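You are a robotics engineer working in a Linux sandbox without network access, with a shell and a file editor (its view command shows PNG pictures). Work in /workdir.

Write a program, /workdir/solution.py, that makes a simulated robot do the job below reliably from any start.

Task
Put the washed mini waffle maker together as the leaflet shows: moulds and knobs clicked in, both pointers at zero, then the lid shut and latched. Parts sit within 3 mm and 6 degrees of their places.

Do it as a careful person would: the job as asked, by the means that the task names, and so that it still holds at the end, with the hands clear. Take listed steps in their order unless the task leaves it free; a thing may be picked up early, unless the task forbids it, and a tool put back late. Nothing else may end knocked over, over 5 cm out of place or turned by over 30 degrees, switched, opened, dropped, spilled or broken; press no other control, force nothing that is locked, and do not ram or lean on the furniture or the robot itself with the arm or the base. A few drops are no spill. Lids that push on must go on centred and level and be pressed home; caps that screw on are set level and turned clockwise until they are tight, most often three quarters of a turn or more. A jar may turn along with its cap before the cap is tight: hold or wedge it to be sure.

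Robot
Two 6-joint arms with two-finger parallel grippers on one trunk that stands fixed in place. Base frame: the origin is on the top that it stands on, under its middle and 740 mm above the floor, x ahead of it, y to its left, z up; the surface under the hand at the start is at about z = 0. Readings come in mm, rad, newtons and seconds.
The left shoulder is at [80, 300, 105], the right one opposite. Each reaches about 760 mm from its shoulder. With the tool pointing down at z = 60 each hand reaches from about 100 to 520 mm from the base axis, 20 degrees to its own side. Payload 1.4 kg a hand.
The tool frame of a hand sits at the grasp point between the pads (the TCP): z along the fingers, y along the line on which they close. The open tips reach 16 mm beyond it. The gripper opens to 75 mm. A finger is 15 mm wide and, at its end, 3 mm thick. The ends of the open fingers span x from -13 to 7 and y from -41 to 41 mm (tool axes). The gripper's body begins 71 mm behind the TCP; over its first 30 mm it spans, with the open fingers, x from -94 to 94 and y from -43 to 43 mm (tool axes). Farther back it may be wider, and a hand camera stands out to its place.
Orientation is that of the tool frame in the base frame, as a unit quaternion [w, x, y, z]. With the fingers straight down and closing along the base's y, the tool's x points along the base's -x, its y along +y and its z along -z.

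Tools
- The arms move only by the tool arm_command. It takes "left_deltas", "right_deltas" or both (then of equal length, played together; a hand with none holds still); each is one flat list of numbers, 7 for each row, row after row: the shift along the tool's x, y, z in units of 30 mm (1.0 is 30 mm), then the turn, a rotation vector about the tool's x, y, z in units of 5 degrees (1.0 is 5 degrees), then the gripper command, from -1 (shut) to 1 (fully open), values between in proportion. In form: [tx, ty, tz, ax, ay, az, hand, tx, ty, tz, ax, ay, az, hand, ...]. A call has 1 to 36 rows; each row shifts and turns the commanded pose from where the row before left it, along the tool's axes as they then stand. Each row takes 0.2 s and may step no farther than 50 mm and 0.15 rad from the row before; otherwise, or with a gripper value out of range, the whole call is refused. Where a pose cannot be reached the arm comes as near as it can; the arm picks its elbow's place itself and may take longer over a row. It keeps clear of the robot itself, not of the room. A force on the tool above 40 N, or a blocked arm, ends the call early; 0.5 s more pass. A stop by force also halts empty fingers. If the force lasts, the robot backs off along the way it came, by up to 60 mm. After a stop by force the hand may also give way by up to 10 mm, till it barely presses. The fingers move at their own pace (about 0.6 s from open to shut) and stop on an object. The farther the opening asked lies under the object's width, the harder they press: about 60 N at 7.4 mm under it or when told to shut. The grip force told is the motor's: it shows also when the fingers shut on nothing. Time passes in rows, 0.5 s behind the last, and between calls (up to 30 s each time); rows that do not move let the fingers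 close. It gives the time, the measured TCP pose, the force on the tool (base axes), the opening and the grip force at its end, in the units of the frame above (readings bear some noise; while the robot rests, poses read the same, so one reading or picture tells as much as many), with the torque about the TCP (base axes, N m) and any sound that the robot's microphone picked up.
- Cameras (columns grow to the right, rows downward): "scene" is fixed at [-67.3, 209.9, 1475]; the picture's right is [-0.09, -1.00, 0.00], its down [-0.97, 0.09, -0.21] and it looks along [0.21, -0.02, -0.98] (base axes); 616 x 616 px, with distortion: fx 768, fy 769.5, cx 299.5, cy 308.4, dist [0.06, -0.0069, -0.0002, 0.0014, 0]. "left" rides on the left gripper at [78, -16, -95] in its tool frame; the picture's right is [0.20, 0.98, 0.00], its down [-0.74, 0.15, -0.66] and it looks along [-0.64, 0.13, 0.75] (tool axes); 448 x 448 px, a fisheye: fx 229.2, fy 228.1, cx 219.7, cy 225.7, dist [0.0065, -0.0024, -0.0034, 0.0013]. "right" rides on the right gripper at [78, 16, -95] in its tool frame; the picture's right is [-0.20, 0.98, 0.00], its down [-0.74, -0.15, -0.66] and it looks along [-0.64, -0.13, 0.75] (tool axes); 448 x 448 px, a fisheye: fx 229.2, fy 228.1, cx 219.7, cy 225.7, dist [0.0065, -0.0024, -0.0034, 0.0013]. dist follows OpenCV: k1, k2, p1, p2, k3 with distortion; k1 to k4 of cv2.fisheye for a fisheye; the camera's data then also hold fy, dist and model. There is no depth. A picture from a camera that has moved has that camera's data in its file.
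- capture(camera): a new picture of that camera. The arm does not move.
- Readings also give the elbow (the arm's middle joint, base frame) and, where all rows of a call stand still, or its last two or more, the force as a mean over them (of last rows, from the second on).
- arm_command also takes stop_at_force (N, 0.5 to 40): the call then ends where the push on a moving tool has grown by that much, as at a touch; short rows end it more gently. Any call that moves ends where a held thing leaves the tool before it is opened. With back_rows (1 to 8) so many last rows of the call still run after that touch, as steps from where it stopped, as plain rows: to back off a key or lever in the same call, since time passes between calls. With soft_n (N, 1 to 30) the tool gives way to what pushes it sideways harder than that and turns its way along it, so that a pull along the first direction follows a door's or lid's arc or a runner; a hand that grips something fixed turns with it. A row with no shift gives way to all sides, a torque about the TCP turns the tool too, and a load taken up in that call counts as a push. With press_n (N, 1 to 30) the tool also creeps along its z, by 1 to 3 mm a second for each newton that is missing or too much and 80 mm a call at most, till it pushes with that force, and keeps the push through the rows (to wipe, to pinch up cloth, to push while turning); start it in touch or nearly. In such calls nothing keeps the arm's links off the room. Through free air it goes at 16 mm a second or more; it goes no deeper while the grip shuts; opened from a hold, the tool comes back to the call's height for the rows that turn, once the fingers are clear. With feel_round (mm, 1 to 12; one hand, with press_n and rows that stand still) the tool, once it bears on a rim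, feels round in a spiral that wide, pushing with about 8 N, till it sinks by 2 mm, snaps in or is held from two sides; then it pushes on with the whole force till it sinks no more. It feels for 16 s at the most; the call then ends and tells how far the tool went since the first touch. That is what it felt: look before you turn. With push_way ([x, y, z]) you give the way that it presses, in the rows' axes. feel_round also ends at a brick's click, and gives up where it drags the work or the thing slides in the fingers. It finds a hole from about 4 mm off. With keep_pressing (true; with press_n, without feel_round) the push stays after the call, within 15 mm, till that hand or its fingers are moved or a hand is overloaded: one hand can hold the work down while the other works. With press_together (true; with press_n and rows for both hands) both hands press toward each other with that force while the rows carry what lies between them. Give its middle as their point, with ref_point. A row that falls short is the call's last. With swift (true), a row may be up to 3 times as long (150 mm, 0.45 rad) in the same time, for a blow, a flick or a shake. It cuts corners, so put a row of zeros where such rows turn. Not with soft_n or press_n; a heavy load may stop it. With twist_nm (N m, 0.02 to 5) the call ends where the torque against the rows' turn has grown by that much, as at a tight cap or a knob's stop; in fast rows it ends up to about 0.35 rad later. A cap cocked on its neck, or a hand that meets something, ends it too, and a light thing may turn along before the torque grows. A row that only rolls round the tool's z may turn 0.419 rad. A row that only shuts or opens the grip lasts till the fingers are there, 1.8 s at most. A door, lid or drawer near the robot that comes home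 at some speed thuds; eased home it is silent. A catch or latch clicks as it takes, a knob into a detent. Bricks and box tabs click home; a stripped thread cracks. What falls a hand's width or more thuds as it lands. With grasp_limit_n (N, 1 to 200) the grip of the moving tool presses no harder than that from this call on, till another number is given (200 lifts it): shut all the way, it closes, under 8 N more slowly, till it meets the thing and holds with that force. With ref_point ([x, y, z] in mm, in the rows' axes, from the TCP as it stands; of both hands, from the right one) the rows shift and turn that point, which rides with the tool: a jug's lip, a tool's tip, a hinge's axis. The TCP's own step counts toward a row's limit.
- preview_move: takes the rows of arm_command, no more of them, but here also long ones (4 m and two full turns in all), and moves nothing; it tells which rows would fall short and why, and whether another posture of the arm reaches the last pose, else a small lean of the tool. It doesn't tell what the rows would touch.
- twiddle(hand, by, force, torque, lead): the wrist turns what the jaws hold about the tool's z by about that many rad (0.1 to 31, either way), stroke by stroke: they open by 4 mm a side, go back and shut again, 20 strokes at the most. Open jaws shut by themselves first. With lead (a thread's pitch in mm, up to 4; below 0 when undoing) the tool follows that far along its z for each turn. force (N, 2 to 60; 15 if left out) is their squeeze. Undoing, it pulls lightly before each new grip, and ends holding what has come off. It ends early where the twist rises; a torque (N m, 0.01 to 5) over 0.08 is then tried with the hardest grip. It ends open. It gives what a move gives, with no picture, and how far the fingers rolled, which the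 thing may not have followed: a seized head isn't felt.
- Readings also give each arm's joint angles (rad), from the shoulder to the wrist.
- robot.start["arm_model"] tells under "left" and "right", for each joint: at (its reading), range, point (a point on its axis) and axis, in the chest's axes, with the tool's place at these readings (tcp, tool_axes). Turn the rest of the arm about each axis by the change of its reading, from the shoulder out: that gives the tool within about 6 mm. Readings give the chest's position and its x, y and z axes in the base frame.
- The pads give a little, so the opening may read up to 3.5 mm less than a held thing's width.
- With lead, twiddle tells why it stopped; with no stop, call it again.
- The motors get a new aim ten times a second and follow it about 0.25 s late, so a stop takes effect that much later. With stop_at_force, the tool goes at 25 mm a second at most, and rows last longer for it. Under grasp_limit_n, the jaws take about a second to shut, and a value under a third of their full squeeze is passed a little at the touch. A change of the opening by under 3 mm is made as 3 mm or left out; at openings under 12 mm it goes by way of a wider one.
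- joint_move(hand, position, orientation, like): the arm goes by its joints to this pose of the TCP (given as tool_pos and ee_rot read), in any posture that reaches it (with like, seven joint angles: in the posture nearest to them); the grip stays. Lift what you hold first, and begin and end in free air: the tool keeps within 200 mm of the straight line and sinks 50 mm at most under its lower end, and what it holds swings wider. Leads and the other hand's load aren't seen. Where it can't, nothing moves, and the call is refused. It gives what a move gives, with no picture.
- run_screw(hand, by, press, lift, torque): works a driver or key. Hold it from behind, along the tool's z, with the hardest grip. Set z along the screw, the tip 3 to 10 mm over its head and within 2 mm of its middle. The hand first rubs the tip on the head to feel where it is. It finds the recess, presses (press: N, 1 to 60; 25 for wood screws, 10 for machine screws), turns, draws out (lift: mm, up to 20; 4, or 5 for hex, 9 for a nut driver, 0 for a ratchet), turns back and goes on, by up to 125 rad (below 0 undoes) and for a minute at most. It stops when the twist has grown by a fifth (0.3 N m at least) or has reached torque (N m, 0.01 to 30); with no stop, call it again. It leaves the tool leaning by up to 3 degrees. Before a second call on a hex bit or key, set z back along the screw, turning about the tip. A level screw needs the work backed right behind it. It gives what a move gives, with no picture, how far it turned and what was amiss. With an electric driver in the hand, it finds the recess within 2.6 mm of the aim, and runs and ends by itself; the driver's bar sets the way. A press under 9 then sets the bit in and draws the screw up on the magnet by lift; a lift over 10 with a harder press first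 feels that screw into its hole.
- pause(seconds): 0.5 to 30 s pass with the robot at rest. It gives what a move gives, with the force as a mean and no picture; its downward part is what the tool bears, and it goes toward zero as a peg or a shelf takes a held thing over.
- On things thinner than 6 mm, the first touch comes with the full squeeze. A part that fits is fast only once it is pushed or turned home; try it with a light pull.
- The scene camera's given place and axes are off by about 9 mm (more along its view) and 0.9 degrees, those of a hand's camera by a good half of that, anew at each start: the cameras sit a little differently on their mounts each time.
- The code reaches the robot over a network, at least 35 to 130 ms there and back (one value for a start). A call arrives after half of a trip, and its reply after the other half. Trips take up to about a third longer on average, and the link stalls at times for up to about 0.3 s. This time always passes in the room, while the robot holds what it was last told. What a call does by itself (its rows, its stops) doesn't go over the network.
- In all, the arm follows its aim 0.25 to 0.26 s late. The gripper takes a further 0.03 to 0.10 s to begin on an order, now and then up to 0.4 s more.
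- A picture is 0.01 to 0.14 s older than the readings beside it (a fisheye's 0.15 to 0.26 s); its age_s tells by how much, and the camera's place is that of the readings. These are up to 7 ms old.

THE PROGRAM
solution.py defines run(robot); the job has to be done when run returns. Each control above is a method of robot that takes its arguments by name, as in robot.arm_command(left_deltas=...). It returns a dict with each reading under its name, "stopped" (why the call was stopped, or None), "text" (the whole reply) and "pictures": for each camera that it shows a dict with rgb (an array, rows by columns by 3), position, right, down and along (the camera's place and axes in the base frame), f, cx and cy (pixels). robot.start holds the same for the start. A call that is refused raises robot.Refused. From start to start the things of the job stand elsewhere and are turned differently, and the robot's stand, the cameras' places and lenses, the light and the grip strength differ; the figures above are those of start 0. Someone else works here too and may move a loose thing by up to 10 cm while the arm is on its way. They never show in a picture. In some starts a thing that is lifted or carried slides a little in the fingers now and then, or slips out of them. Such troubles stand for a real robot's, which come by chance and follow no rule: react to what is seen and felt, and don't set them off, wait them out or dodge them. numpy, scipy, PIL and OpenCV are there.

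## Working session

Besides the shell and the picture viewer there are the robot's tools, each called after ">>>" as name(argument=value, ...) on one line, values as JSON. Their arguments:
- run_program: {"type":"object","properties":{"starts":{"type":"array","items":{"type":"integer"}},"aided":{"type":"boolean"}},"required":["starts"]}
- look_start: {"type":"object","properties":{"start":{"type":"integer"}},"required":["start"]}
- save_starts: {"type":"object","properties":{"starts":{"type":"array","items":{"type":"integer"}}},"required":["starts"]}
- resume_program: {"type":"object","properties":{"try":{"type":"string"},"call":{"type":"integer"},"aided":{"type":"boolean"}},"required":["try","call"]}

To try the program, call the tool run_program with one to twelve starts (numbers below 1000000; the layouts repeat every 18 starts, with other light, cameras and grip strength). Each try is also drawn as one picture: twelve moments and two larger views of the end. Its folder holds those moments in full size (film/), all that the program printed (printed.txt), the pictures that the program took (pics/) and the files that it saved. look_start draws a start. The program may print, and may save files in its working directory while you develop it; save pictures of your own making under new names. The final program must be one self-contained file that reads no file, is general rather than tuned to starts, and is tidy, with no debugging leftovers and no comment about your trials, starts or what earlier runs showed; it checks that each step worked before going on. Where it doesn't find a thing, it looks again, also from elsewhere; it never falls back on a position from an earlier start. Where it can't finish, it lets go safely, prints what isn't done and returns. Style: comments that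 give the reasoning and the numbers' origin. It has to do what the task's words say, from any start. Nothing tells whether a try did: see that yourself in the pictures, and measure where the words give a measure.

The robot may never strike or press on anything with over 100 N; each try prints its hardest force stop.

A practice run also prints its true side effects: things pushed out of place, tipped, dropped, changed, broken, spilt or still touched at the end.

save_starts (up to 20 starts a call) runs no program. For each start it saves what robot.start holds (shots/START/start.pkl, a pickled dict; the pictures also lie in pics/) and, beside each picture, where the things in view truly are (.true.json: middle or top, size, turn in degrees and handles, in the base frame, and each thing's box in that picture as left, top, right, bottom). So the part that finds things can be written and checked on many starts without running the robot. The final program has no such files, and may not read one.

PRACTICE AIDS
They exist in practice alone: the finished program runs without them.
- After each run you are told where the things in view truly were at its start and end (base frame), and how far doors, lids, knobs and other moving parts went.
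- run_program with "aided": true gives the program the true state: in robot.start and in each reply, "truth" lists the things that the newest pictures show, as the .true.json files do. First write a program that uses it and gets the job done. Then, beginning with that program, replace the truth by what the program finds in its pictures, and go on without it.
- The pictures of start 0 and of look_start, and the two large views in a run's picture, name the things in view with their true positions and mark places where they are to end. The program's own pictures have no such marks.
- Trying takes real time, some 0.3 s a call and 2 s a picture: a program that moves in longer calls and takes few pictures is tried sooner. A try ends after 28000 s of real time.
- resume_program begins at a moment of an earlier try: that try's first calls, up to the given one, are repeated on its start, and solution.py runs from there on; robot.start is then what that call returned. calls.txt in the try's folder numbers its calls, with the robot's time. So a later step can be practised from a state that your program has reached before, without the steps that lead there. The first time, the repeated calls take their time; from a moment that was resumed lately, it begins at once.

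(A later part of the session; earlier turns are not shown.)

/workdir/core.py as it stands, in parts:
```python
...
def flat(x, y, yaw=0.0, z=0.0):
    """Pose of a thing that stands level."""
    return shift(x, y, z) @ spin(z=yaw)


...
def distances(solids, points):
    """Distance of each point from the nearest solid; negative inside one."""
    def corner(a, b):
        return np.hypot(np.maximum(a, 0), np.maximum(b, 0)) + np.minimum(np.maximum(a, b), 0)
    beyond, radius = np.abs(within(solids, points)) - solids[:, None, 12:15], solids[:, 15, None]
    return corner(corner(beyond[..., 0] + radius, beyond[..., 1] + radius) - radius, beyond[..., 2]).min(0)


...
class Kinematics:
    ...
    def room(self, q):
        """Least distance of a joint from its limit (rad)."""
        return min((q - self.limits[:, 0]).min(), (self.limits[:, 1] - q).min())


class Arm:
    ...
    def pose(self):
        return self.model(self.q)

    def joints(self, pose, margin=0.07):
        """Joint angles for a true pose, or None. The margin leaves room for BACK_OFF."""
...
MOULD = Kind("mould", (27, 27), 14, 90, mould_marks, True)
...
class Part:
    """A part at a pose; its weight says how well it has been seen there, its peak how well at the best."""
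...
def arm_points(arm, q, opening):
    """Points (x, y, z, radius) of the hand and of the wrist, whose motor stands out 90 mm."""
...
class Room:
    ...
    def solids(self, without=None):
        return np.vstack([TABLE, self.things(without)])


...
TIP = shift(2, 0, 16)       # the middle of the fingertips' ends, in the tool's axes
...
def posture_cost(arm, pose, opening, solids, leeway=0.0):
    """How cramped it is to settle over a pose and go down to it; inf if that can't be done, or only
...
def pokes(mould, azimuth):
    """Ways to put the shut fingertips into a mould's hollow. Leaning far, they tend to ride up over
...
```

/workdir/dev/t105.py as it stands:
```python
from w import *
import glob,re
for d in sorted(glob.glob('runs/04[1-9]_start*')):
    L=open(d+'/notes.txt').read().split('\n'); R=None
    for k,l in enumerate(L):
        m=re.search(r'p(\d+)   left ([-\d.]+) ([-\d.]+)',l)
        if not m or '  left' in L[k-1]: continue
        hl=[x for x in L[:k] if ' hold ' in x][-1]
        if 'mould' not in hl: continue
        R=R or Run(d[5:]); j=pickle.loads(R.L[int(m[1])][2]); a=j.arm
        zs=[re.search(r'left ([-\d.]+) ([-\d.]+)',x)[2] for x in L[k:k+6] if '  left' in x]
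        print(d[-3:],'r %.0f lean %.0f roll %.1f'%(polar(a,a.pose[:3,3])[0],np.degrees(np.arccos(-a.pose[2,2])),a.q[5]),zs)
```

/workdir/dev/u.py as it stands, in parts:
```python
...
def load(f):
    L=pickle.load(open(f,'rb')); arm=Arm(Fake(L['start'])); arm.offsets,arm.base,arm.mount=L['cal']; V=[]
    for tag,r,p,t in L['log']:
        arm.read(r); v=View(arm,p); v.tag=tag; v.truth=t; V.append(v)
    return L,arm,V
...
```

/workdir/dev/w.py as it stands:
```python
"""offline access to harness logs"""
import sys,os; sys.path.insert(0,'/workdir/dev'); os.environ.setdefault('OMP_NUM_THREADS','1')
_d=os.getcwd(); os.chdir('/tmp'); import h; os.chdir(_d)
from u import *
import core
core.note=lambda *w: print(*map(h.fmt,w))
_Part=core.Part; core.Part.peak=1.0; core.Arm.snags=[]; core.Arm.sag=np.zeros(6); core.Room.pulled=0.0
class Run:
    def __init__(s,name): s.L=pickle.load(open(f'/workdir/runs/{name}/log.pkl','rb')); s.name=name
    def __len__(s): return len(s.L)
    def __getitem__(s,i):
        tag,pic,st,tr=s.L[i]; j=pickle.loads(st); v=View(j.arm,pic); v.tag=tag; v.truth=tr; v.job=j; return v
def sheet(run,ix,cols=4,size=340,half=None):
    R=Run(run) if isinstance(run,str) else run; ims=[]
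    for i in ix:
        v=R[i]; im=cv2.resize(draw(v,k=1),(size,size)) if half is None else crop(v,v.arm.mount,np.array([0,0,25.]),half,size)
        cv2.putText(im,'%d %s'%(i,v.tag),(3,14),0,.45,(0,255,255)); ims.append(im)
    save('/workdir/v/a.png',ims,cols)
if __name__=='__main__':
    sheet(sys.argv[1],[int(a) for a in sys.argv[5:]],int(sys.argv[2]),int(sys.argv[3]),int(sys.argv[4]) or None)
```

```bash
cd /workdir/dev && cat > t118.py <<'EOF'
import pickle,numpy as np
np.set_printoptions(precision=2,suppress=True,linewidth=200)
res=pickle.load(open('/tmp/finds.pkl','rb'))
for k in ('mould','drip trough','corner cup','heat knob','timer knob'):
    T=np.array([r[4:9] for r in res if r[2]==k and r[3]]); F=[r for r in res if r[2]==k and not r[3]]
    print(k,len(T),len(F)); print(np.percentile(T,[1,5,50],axis=0))
    if k!='mould':
        for r in sorted(F,key=lambda r:-r[4])[:9]: print('   ',r[0][-3:],r[1],np.array(r[4:]))
EOF
python t118.py; cat > t119.py <<'EOF'
from w import *
np.set_printoptions(precision=1,suppress=True,linewidth=200)
R=Run('045_start125')
v=R[47]; j=v.job; arm,room=j.arm,j.room
room.loose=[p for p in room.loose if p.kind is not MOULD]; S=room.solids()
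p=Part(MOULD,flat(*arm.foot,-31.8)@flat(709,0,10),1.0)
for h in pokes(p,-31.8):
    q=arm.joints(h.pose,0.1)
    if q is None or np.linalg.norm((h.pose@TIP)[:2,3]-arm.foot)>696: continue
    P=arm_points(arm,q,0); d=np.array([distances(s[None],P[:,:3])-P[:,3] for s in S]); a,b=np.unravel_index(d.argmin(),d.shape)
    print(np.degrees(np.arccos(-h.pose[2,2])).round(),q*57.3,d.min().round(1),a,b-len(P),P[b],posture_cost(arm,h.pose,0,S))
EOF
python t119.py
```

```text
mould 256 0
[[ 0.31  0.17 -1.81 -2.93  0.  ]
 [ 0.33  0.19 -1.62 -2.71  0.  ]
 [ 0.95  0.36 -1.24 -2.08  0.  ]]
drip trough 68 13
[[ 0.32  0.18 -1.44 -2.06  0.14]
 [ 0.42  0.21 -1.2  -1.98  0.21]
 [ 0.79  0.4  -0.53 -1.38  0.46]]
    125 28 [   0.76    0.47   -0.58   -2.04    0.15  314.86 -119.47]
    125 76 [  0.71   0.33  -0.65  -1.77   0.2  500.94  -2.18]
    125 61 [  0.71   0.33  -0.63  -1.74   0.15 500.26  -3.13]
    125 45 [  0.67   0.39  -0.68  -1.97   0.24 501.82  -3.2 ]
    125 62 [  0.63   0.3   -0.61  -1.69   0.16 501.41   6.1 ]
    126 102 [   0.55    0.63   -1.02   -2.86    0.25  415.   -154.5 ]
    114 80 [  0.53   0.19  -0.76  -0.99   0.2  494.81 170.41]
    120 23 [  0.51   0.32  -1.35  -1.84   0.34 358.44  -7.65]
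    125 22 [   0.45    0.38   -1.24   -1.69    0.32  365.38 -106.97]
corner cup 433 10
[[ 0.32  0.24 -1.46 -2.38  0.27]
 [ 0.39  0.27 -1.39 -2.17  0.3 ]
 [ 1.12  0.54 -0.77 -1.63  0.47]]
    136 48 [  0.71   0.22  -0.54  -1.     0.38 298.23  81.15]
    136 14 [  0.59   0.23  -0.49  -0.86   0.31 257.97  84.59]
    126 61 [  0.58   0.27  -0.56  -0.94   0.36 229.03 148.62]
    112 21 [  0.57   0.26  -0.59  -0.98   0.34 157.92 138.17]
    136 67 [  0.47   0.21  -0.61  -0.85   0.27 269.65 103.3 ]
    113 111 [  0.47   0.2   -0.92  -1.03   0.09 135.55 266.08]
    119 75 [  0.38   0.41  -1.3   -1.79   0.33  95.84 382.12]
    112 21 [  0.34   0.34  -1.41  -1.68   0.36 511.21  21.79]
    119 45 [  0.33   0.36  -1.46  -1.69   0.45 665.61  69.92]
heat knob 116 0
[[ 0.41  0.15 -1.09 -2.74  0.  ]
 [ 0.47  0.19 -1.03 -2.23  0.  ]
 [ 0.86  0.26 -0.55 -1.36  0.  ]]
timer knob 101 13
[[ 0.33  0.16 -0.4  -3.19  0.  ]
 [ 0.39  0.19 -0.25 -2.12  0.  ]
 [ 0.87  0.33  0.07 -1.2   0.  ]]
    113 33 [  1.7    0.44   0.11  -1.58   0.   201.84  97.4 ]
    136 22 [  1.5    0.41   0.12  -1.3    0.   279.12  77.62]
    108 91 [  1.38   0.22   0.03  -0.79   0.   235.49 128.92]
    108 19 [  1.21   0.32  -0.27  -1.25   0.   234.14 128.82]
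    112 42 [  1.15   0.42   0.09  -1.66   0.   138.09 129.59]
    127 105 [  0.76   0.29   0.15  -1.06   0.   252.85 123.19]
    113 17 [  0.73   0.33   0.07  -1.16   0.   201.46  97.03]
    119 27 [  0.72   0.61   0.13  -2.18   0.   282.42 140.49]
    136 91 [  0.67   0.23  -0.31  -0.97   0.   278.86  78.7 ]
48.0 [ 36.4  64.1  48.7  23.2  93.7 -84.3] -33.6 6 -12 [615.1  53.6  72.4  23. ] inf
48.0 [27.  64.3 48.6 23.3 86.7 89.4] -36.5 6 -35 [627.4  61.3  30.2   6. ] inf
54.0 [31.7 67.2 39.1 23.7 90.2  2.6] -14.9 0 -12 [524.4  -6.6   8.1  23. ] inf
54.0 [ 35.   64.3  47.   18.6  92.9 -40.5] -13.9 6 -12 [564.2  43.2  18.6  23. ] inf
54.0 [28.4 64.4 46.9 18.6 87.6 45.7] -22.9 6 -34 [653.7  47.7  97.9   6. ] inf
54.0 [ 36.5  60.1  61.3   8.6  94.1 -84.6] -33.8 6 -12 [610.   56.8  62.3  23. ] inf
54.0 [26.9 60.3 61.2  8.6 86.4 89.8] -37.3 6 -35 [626.1  62.1  21.1   6. ] inf
60.0 [31.7 60.8 56.1  7.1 90.3  2.7] -29.4 0 -12 [525.2  -7.1  -6.4  23. ] inf
60.0 [ 35.1  59.9  60.5   3.6  93.2 -40.7] -20.2 6 -12 [564.1  43.3   4.9  23. ] inf
60.0 [28.3 59.9 60.4  3.6 87.4 46. ] -27.6 6 -34 [646.2  52.3  91.5   6. ] inf
60.0 [ 36.6  58.5  69.9  -4.4  94.5 -84.9] -35.1 6 -12 [605.8  59.4  51.6  23. ] inf
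60.0 [26.8 58.6 69.9 -4.4 86.1 90.2] -37.7 6 -35 [625.5  62.5  11.8   6. ] inf
66.0 [31.7 57.9 66.8 -6.7 90.3  2.7] -43.7 0 -12 [527.3  -8.4 -20.7  23. ] inf
66.0 [ 35.1  57.9  69.7  -9.6  93.5 -40.9] -31.8 0 -12 [565.2  42.7  -8.8  23. ] inf
66.0 [28.3 58.  69.6 -9.6 87.2 46.3] -31.9 6 -34 [639.2  56.6  84.1   6. ] inf
66.0 [ 36.7  58.5  76.1 -16.5  94.9 -85.3] -37.5 6 -12 [602.6  61.4  40.5  23. ] inf
66.0 [ 26.7  58.6  76.  -16.5  85.8  90.7] -41.3 6 -34 [610.2  71.9  10.6   6. ] inf
```

```bash
cd /workdir && grep -h -E "hold mould|  left |^[0-9]+ p[0-9]+ drag|STOP" runs/045_start127/notes.txt runs/045_start136/notes.txt | cut -c1-110 | head -60; python dev/t105.py | tail -8
```

```text
163 p34 drag [-40.    0.5   0. ]
163 p34 hold mould [421.2  85.5] 0 None lean 0.00 cost 6.94
168 p35   left 40.00 14.48 [-8.4  5.5  0.4]
169 p35   left 15.18 14.00 [ 8.4 -1.5  7. ]
170 p35   left -1.90 14.12 [ 7.9 -1.6  6.2]
201 p40 drag [-89.8   6.2   0. ]
201 p40 hold mould [528.9 -15.9] 0 None lean 18.00 cost 25.91
206 p41   left 90.00 13.42 [-8.   6.2 -1. ]
207 p41   left 52.53 12.77 [ 7.8 -4.9  4.9]
208 p41   left -2.99 11.63 [ 6.6 -4.   5. ]
245 p46 drag [-150.6  115.9    0. ]
245 p46 hold mould [ 597.2 -113.5] 0 None lean 54.00 cost 80.10
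250 p47   left 190.00 17.17 [-7.5  4.9  0.4]
251 p47   left 150.27 2.64 [ 7.9 -5.5  1.8]
252 p47   left 96.42 1.33 [ 5.6 -6.3  1.8]
253 p47   left 39.17 -0.26 [ 6.7 -4.7  2.4]
254 p47   left 0.23 -0.91 [ 5.8 -5.3  1.8]
270 p51 drag [-151.   115.3    0. ]
270 p51 hold mould [ 595.3 -108.5] 0 None lean 42.00 cost 74.78
276 p52   left 190.00 14.63 [-7.6  9.  -0.3]
277 p52   left 148.75 13.54 [ 6.8 -5.2  3.7]
278 p52   left 88.84 -1.16 [ 6.4 -5.   1. ]
279 p52   left 34.89 -2.71 [ 6.7 -4.1  1.7]
280 p52   left 2.28 -3.61 [ 6.7 -4.7  0.8]
296 p56 drag [-131.4   99.8    0. ]
296 p56 hold mould [581.3 -95.8] 0 None lean 36.00 cost 65.65
302 p57   left 165.00 14.70 [-7.1  6.6  0.4]
303 p57   left 127.08 13.53 [ 6.9 -5.8  3.7]
304 p57   left 70.30 12.13 [ 5.7 -4.4  4.1]
305 p57   left 11.89 10.95 [ 5.7 -3.8  3.2]
306 p57   left 1.42 10.74 [ 5.4 -3.9  3.4]
484 p94 drag [-29.5  27.1   0. ]
153 p33   STOP stopped in row 1 (left hand): the force on the tool passed its limit at 40 N (the readings are 
185 p38 drag [-140.     0.3    0. ]
185 p38 hold mould [583.9  -4. ] 0 None lean 30.00 cost 34.53
191 p39   left 140.00 14.59 [-8.2  6.2  0.2]
192 p39   left 102.06 13.62 [ 8.  -3.5  3.6]
193 p39   left 40.65 12.30 [ 6.7 -3.4  3.6]
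194 p39   left -0.19 11.71 [ 6.3 -3.8  3.7]
228 p45 drag [-149.9  116.8    0. ]
228 p45 hold mould [ 593.  -115.3] 0 None lean 42.00 cost 76.57
236 p46   left 190.00 15.03 [-9.2  8.9  0.2]
237 p46   left 142.38 0.41 [ 4.5 -4.3  2.8]
238 p46   left 95.51 -0.75 [ 6.8 -5.6  1.2]
239 p46   left 37.23 -1.91 [ 6.3 -4.8  1.2]
240 p46   left 0.93 -2.64 [ 7.6 -5.   2.3]
256 p50 drag [-150.9  115.4    0. ]
256 p50 hold mould [ 589.8 -105. ] 0 None lean 36.00 cost 74.36
272 p52   left 190.00 14.41 [-10.    9.3   0.1]
273 p52   left 154.44 13.86 [ 6.7 -5.5  3.8]
274 p52   left 96.39 12.62 [ 6.2 -4.9  3.4]
275 p52   left 37.25 11.63 [ 6.3 -3.4  3.5]
276 p52   left 1.88 10.68 [ 6.1 -4.5  3.6]
335 p64 drag [ 46.1 -45.8   0. ]
113 r 596 lean 26 roll 1.5 ['14.03', '13.82', '12.84', '12.58']
113 r 610 lean 38 roll -0.7 ['15.93', '15.47', '14.76', '0.41', '-0.21']
113 r 545 lean 14 roll -1.5 ['13.18', '12.78', '12.68']
114 r 556 lean 32 roll -0.6 ['15.95', '15.78', '14.91']
117 r 383 lean 3 roll -0.0 ['13.76', '13.44', '13.65']
117 r 544 lean 20 roll -1.5 ['14.00', '13.67', '13.47']
117 r 571 lean 20 roll 1.5 ['14.31', '14.39', '13.79']
120 r 604 lean 37 roll 0.0 ['16.75', '16.60', '15.39', '15.14']Traceback (most recent call last):
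  File "/workdir/dev/t105.py", line 4, in <module>
    L=open(d+'/notes.txt').read().split('\n'); R=None
      ~~~~^^^^^^^^^^^^^^^^
FileNotFoundError: [Errno 2] No such file or directory: 'runs/044_start121/notes.txt'
```

```bash
cd /workdir; wc -l src/*; ls; ls dev | tr '\n' ' '
```

```text
   121 src/10_geometry.py
   352 src/20_arm.py
   183 src/30_vision.py
   159 src/40_maker.py
   256 src/50_parts.py
   115 src/60_room.py
   281 src/70_plan.py
   587 src/80_job.py
   245 src/85_lid.py
  2299 total
__pycache__
core.py
dev
fallback_044.py
final.py
pics
runs
shots
solution.py
src
src_bak_038
src_bak_041
src_bak_042
start0
v
__pycache__ a1.pkl a2.pkl aba.py aba2.py aba3.py aba4.py aba5.py ba.py ba2.py body.py build.py c0.pkl c1.pkl crop.py e1.py e10.py e11.py e12.py e13.py e14.py e15.py e2.py e3.py e4.py e5.py e6.py e7.py e8.py e9.py ed.py edge.py flap.py g1.pkl gba.py h.py kin.py knobs.pkl latchW.pkl latchcams.pkl lay.py lint.py m.py mont.py p1.pkl plot.py r29.pkl r30.pkl show.py sol35.py t1.py t10.py t100.py t101.py t102.py t103.py t104.py t105.py t106.py t107.py t108.py t109.py t11.py t110.py t111.py t112.py t113.py t114.py t115.py t116.py t117.py t118.py t119.py t12.py t13.py t14.py t15.py t16.py t17.py t18.py t19.py t2.py t20.py t21.py t22.py t23.py t24.py t25.py t26.py t27.py t28.py t29.py t3.py t30.py t31.py t32.py t33.py t34.py t35.py t36.py t37.py t38.py t39.py t4.py t40.py t41.py t42.py t43.py t44.py t45.py t46.py t47.py t48.py t49.py t5.py t50.py t51.py t52.py t53.py t54.py t55.py t56.py t57.py t58.py t59.py t6.py t60.py t61.py t61b.py t62.py t63.py t64.py t65.py t66.py t67.py t68.py t69.py t7.py t70.py t71.py t72.py t73.py t74.py t75.py t76.py t77.py t78.py t79.py t8.py t80.py t81.py t82.py t83.py t9.py t90.py t91.py t92.py t93.py t94.py t95.py t96.py t97.py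 t98.py t99.py trough_res.pkl troughs.pkl u.py vis.py w.py wire.py x.py x1.py x2.py x3.py 
```

```bash
cd /workdir; cat src/70_plan.py
```

```text
# --------------------------------------------------------------------------- planning

SEAT_Z = 37.0               # a seated part's underside
TIP = shift(2, 0, 16)       # the middle of the fingertips' ends, in the tool's axes
FINGERTIP = np.array([(x, y, z) for z in range(16, -12, -1) for x in (z - 19, 7) for y in (0, 5.4 - 0.15 * z)])
# The leaflet's steps 2 to 6. Far seats come first, so that parts don't hide them from the camera.
SEATS = ([(MOULD, shift(35 * x, 35 * y, SEAT_Z)) for x, y in CORNERS] +
         [(MOULD, LID_SEATS @ shift(35 * x, 35 * y, SEAT_Z)) for x, y in CORNERS] +
         [(TROUGH, shift(84 * x, 0, SEAT_Z)) for x in (1, -1)] +
         [(CUP, shift(84 * x, 57.8 * y, SEAT_Z)) for y in (-1, 1) for x in (-y, y)] +
         [(HEAT, shift(-130, 46.6, SEAT_Z + 1)), (TIMER, shift(-130, -46.6, SEAT_Z + 1))])
PITCHES = (5, 10, 0, 15, -5, 20, -10, 24, -15, 28, -20)
HOVER = 15.0                # height of the last look before a descent
ROOMY = 5.0                 # more clearance than this is worth nothing


def grasp(heading, pitch):
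    """The tool's pose in a part's frame. The fingertips stay 6 mm over the underside, since
    the seats' rims come up to 4."""
    tips = 6 + 5 * abs(np.sin(np.radians(pitch)))
    return tool_down((0, 0, tips), heading, pitch) @ inv(TIP)


def posture_cost(arm, pose, opening, solids, leeway=0.0):
    """How cramped it is to settle over a pose and go down to it; inf if that can't be done, or only
    with less than this leeway at the shoulder."""
    if any(gap(pose, snag) < 12 and np.linalg.norm(to_six(inv(snag) @ pose)[3:]) < 0.35 for snag in arm.snags):
        return np.inf
    q = arm.joints(pose, 0.1)
    least = -1 if q is None else clearance(arm, q, opening, solids)
    if least <= 0:
        return np.inf
    back = arm.above(q, HOVER) - arm.sides(q) * (BACK_OFF - DEAD_BAND)
    least, near = min(least, clearance(arm, back, opening, solids) + 3), min(arm.leeway(q), arm.leeway(back))
    if least <= 0 or near < leeway or arm.kin.room(back) < 0.05:
        return np.inf
    return (4 * max(ROOMY - least, 0) + 4 * max(25 - near, 0) + 3 * abs(q[5]) +
            40 * max(0.2 - arm.kin.room(q), 0) + 100 * max(BENT_ELBOW - q[2], 0))


class Plan:
    """A way to take a part to its seat: the grasp, and the part's poses at both ends. A part that
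    looks the same after a turn may be turned so at either end."""

    def __init__(self, cost=np.inf, grip=None, width=0.0, turn=0.0, goal=None):
        self.cost, self.grip, self.width, self.turn, self.goal = cost, grip, width, turn, goal


def grasps(kind):
    """The ways to hold a part: cost, grasp, and the part's width between the pads."""
    # A mould takes a hard push, under which a slanting hand would slide off forward.
    for pitch in (pitch for pitch in PITCHES if kind is not MOULD or pitch <= 20):
        for heading in {180: (0, 90), 360: range(0, 360, 10)}.get(kind.period, (0,)):
            # The camera looks down by 49 degrees less the pitch; a flat view measures badly.
            yield abs(pitch - 5) * 0.4 + max(pitch - 20, 0), grasp(heading, pitch), 2 * kind.half[int(heading != 90)]


def best_turn(arm, kind, pose, grip, opening, solids, pressed=False):
    """The least posture cost among the turns that leave a part looking the same, and that turn.
    A part that is to be pressed home tends to jam if the fingers lean across the plane of the arm."""
    def cost(tool):
        across = np.degrees(np.arcsin(abs(np.cross(arm.outward(tool)[0], tool[:3, 2])[2])))
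        return posture_cost(arm, tool, opening, solids, 12) + pressed * 2 * max(across - 6, 0)

    return min((cost(pose @ spin(z=turn) @ grip), turn) for turn in range(0, 360, kind.period or 15))


def plan_move(arm, room, part, seat, instead_of=None, squeeze=0.0):
    """The best plan for a part and a seat. With squeeze (mm) the hand may use up that much of its margins."""
    kind, solids, best = part.kind, room.solids(without=instead_of), Plan()
    solids[:, 12:15] -= squeeze
    for cost, grip, width in () if room.overhangs(part) else grasps(kind):
        if cost < best.cost:
            take, turn = best_turn(arm, kind, part.pose, grip, min(width + 12, 75), solids)
            if cost + take < best.cost:
                put, goal = best_turn(arm, kind, room.maker @ seat, grip, width + 8, solids, kind.clicks)
                if cost + take + put < best.cost:
                    best = Plan(cost + take + put, grip, width, turn, seat @ spin(z=goal))
    return best


def cramped(arm, room, kind, seat):
    """Whether the wall leaves no grasp that sets a part into this seat with a good view of it."""
    solids = np.vstack([TABLE, room.standing()])
    return not any(best_turn(arm, kind, room.maker @ seat, grip, width + 8, solids)[0] < np.inf
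                   for cost, grip, width in grasps(kind) if cost < 7)


def polar(arm, place):
    """Distance and direction of a place from the arm's foot."""
    x, y = place[:2] - arm.foot
    return np.hypot(x, y), np.degrees(np.arctan2(y, x))


def viewpoints(arm, room, place, count):
    """Up to so many joint angles from which the camera sees a place well, past the open fingers,
    each from another side; best first."""
    solids, (radius, azimuth) = room.solids(), polar(arm, place)
    aim = carry(flat(*arm.foot, azimuth), (np.clip(radius, 165, 640), 0, 0))    # the hand's range
    blockers, rolls = room.standing(), []
    for short, swing, pitch in itertools.product((0, 50, 100, 160), (0, -35, 35, -70, 70, -100, 100), (5, 20, -15, 30)):
        pose = flat(*aim[:2], azimuth + swing, place[2]) @ tool_down((-short - 10, 0, 70 + short / 3), 0, pitch)
        q = arm.joints(pose)
        if (q is not None and all(abs(q[5] - roll) > 0.8 for roll in rolls) and
                min(clearance(arm, at, 75, solids) for at in (q, arm.backed(q))) > 8 and arm.leeway(q) > 25 and
                not hidden(blockers, carry(pose, arm.mount[:3, 3]), place[None] + [0, 0, 20])[0]):
            yield q
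            rolls.append(q[5])
            if len(rolls) == count:
                return


class Hold:
    """A way to get hold of a part on the table: the tool's pose, the opening that it comes with, and
    the width that the fingers then shut on (None if they don't). The pads may square the part to a new pose."""

    def __init__(self, cost, pose, opening, width, squared):
        self.cost, self.pose, self.opening, self.width, self.squared = cost, pose, opening, width, squared


def pokes(mould, azimuth):
    """Ways to put the shut fingertips into a mould's hollow. Leaning far, they tend to ride up over
    its rim, the more so if they are rolled."""
    spots = [mould.pose[:3, :3] @ (10 * x, 10 * y, 0) for x, y in [(0, 0)] + CORNERS]
    spots.append(carry(spin(z=azimuth), (-14, 0, 0)))
    for spot, lean, roll in itertools.product(spots, range(-36, 67, 6), (0, 45, -45, 90, -90)):
        tip = tool_down(mould.pose[:3, 3] + spot + [0, 0, 10], azimuth, lean)
        yield Hold(abs(lean) + np.linalg.norm(spot) + abs(roll) / 45 * max(lean - 30, 0),
                   tip @ spin(z=roll) @ inv(TIP), 0, None, mould.pose)


def dips(part, azimuth):
    """Ways to dip one finger 7 mm into a trough or a cup. Opened by 20, the fingers then pinch its wall.
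    Opened wider, the one finger only hooks it, but reaches up to 30 mm nearer to the foot."""
    kind = part.kind
    for lean, swing, roll in itertools.product(range(-36, 37, 6), (0, 30, -30), range(-105, 106, 15)):
        turn = tool_down((0, 0, 0), azimuth + swing - yaw_of(part.pose), lean) @ spin(z=roll)
        along_wall = abs(turn[2, 1]) < 0.2 and (kind.round or abs(turn[0, 1]) > 0.95)
        for side, opening in itertools.product((1, -1), (20, 36, 60)[not along_wall:]):
            finger = (FINGERTIP + [0, opening / 2, 0]) * [1, side, 1]
            inner, outer = carry(turn, finger), carry(turn, finger * [1, -1, 1])
            tips = inner[inner[:, 2] < inner[:, 2].min() + 7]
            middle, play = (tips.max(0) + tips.min(0)) / 2, kind.half - 1.2 - np.ptp(tips, axis=0)[:2] / 2
            for end in () if play.min() < 0.5 + kind.round else (0,) if kind.round else (0, 1, -1):
                place = [0, end * (play[1] - 2), kind.height - 3.5] - middle
                if distances(part.solid()[None], carry(part.pose, outer + place)).min() > 4:
                    yield Hold(abs(lean) + abs(swing) / 10 + 15 * abs(end) + 2 * opening - 20,
                               part.pose @ shift(*place) @ turn, opening, 0 if opening == 20 else None, part.pose)


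def pinches(part):
    """Ways to pinch a small part from outside. A trough may be pinched askew and off its middle, as
    long as the pads, 24 mm wide, stay short of its end: on a corner they would squeeze it out."""
    kind = part.kind
    spots = ([(0, heading, 0) for heading in range(0, 360, 15)] if kind.round else
             [(side * (20 - abs(askew) / 2), heading, askew)
              for side, heading, askew in itertools.product((0, 1, -1), (90, 270), range(-32, 33, 8))])
    for (y, heading, askew), pitch, tilt in itertools.product(spots, range(-36, 43, 6), (0, 10, -10)):
        opening = 2 * kind.half[0] / np.cos(np.radians(askew)) + 24 * abs(np.tan(np.radians(askew))) + 12
        higher = max(opening / 2 * abs(np.sin(np.radians(tilt))) - 3, -1.5)     # for the lower finger's sake
        spot = part.pose @ shift(0, y) @ spin(z=askew)
        yield Hold(abs(pitch) + 2 * abs(askew) + 2 * abs(tilt) + abs(y) / 3,
                   spot @ shift(z=higher) @ spin(z=heading) @ spin(x=tilt) @ grasp(0, pitch),
                   opening, 2 * kind.half[0], spot @ shift(0, -y))


def holds(arm, room, part, to_lift=False):
    """The best ways to get hold of a part that no grasp suits. Since it needn't fit a seat, the hand
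    may lean far, but the maker must not hide the part from the camera."""
    azimuth, options = polar(arm, part.pose[:3, 3])[1], [] if part.kind is MOULD else list(pinches(part))
    if not to_lift and part.kind.period != 360:
        options += (pokes if part.kind is MOULD else dips)(part, azimuth)
    solids, blockers, good = room.solids(without=part), np.array(room.maker_solids()), []
    rim = part.outline() + [0, 0, part.kind.height]
    for hold in sorted(options, key=lambda hold: hold.cost):
        if len(good) >= 25 and hold.cost > good[0].cost:
            break
        unseen = hidden(blockers, carry(hold.pose, arm.mount[:3, 3]) + [0, 0, 22], rim).mean()
        hold.cost += np.inf if unseen > 0.5 else 80 * unseen + posture_cost(arm, hold.pose, hold.opening, solids)
        good = sorted(good + [hold] * int(hold.cost < np.inf), key=lambda hold: hold.cost)
    return good[:25]


def plan_drag(arm, room, part, good):
    """The shortest way to slide a part to where good(part) holds: the hold and the shift; or None.
    A part at either end of the arm's range may be drawn just a little way, to where there are more
    ways to take it."""
    others, things, ways = room.solids(without=part), room.things(without=part), holds(arm, room, part)
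    radius, azimuth = polar(arm, part.pose[:3, 3])
    rim = part.outline() + [0, 0, part.kind.height / 2]
    now = min(distances(things, rim).min(), 4) - 0.5
    swings = sorted(range(-165, 181, 15), key=abs)
    whole = [(length, swing, False) for length in range(40, 241, 25) for swing in swings]
    short = [(length, swing, True) for length in (45, 35, 25) for swing in swings[:7] if not 125 < radius < 640]
    for length, swing, any_place in whole + short:
        heading = np.radians(azimuth + swing + 180 * (radius > 300))
        way = length * np.array([np.cos(heading), np.sin(heading), 0])
        shares = np.linspace(0, 1, length // 15 + 1)[1:]
        x, y, _ = part.pose[:3, 3] + way
        if (not (any_place or 160 < polar(arm, np.array([x, y]))[0] < 500) or y < room.rightmost - 10 or
                distances(things, rim + way).min() < 12 or
                min(distances(things, rim + way * share).min() for share in shares) < now or
                part.kind.round and room.in_the_way(Part(part.kind, shift(*way) @ part.pose))):
            continue
        for hold in ways:
            if all(posture_cost(arm, shift(*way * share) @ hold.pose, hold.opening, others) < np.inf for share in shares):
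                if any_place or good(Part(part.kind, shift(*way) @ hold.squared)):
                    return hold, way
                break
    return None


def free_spot(arm, room, held, opening, without=None):
    """A pose of the tool at which the held part stands on a free and handy spot of the table, or None."""
    solids, things = room.solids(without), room.things(without)
    for space, radius, azimuth in itertools.product((30, 18, 8), (300, 350, 250, 400, 200, 450), range(-10, -76, -8)):
        options = []
        for yaw in range(0, 360, 15):
            there = Part(held.kind, flat(*arm.foot, azimuth) @ flat(radius, 0, yaw))
            if (there.pose[1, 3] > room.rightmost - 10 and not room.in_the_way(there) and
                    distances(things, there.outline() + [0, 0, 5]).min() > space):
                options.append((posture_cost(arm, there.pose @ inv(held.pose), opening, solids), yaw, there.pose))
        if options and min(options)[0] < 30:
            return min(options)[2] @ inv(held.pose)
    return None


def handle_grasp(angle, pitch, skew=0.0):
    """The tool's pose in the maker's frame when it pinches the sides of the lid's handle, which
    swivels between the pads as the lid rises by angle."""
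    return hinged(angle) @ shift(0, -285, 26) @ spin(z=-skew) @ tool_down((0, 0, 0), 90, pitch + angle) @ shift(1, 0, -6)


def plan_lid(arm, room):
    """Angle, pitch and skew of handle_grasp along the lid's way, as far as the hand has room.
    High up the wrist can't point straight down, so the pads have to stand askew on the handle;
    the pitches are chosen, by dynamic programming, to keep that skew small."""
    ways = {4: (0.0, [])}
    for angle in np.r_[0:169:6, 172, 175, 177, 179, 180]:
        solids, longer = np.array(room.fixed + room.maker_solids(angle)[:-2]), {}
        for pitch in range(-28, 45, 2 if angle > 160 else 4):
            options = [(cost + (pitch - before) ** 2, way) for before, (cost, way) in ways.items() if abs(pitch - before) <= 8]
            for skew in range(0, 27, 2) if options else ():
                q = arm.joints(room.maker @ handle_grasp(angle, pitch, skew), 0.04)
                if q is not None:
                    if clearance(arm, q, 42, solids) > (-5 if angle > 160 else 2):
                        longer[pitch] = (min(options)[0] + skew ** 2, min(options)[1] + [(angle, pitch, skew)])
                    break
        if not longer:
            break
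        ways = longer
    way = np.array(min(ways.values())[1], float).reshape(-1, 3)
    if not len(way):
        raise Trouble("the fingers have no room at the lid's handle")
    way[1:, 2] = gaussian_filter1d(maximum_filter1d(way[:, 2], 3), 1.0)[1:]
    return way


def flap_grasp(angle, heading, pitch):
    """The tool's pose in the maker's frame when its tips pinch the sides of the latch's flap."""
    return tool_down(carry(LATCH @ spin(y=angle), (-25, 0, 2)), heading, pitch) @ shift(-2, 0, -10)


def flap_push(angle, heading, tilt):
    """The tool's pose when the side of the shut fingers, 10 mm above their ends, lies against the
    flap's outer corner."""
    turn = spin(y=-tilt) @ tool_down((0, 0, 0), heading) @ shift(-2, 0, -6)
    section = carry(turn, [(x, y, 6) for x in (-13, 7) for y in (-4.5, 4.5)])
    return shift(*carry(LATCH @ spin(y=angle), (-30.5, 0, -1.5)) - [section[:, 0].max(), 0, 0]) @ turn


def first_clear(arm, room, pose_of, angles, choices, opening):
    """The first of the choices with which the arm has room at all these angles of the flap."""
    solids = np.array([TABLE] + room.fixed + room.maker_solids()[:-1] +
                      [part.solid(room.maker) for part in room.seated if part.kind.period == 360])
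    for choice in choices:
        path = [arm.joints(room.maker @ pose_of(angle, *choice)) for angle in angles]
        if all(q is not None and clearance(arm, q, opening, solids) > -1.5 and arm.leeway(q) > 20 for q in path):
            return choice
    raise Trouble("the hand has no room at the latch")
```

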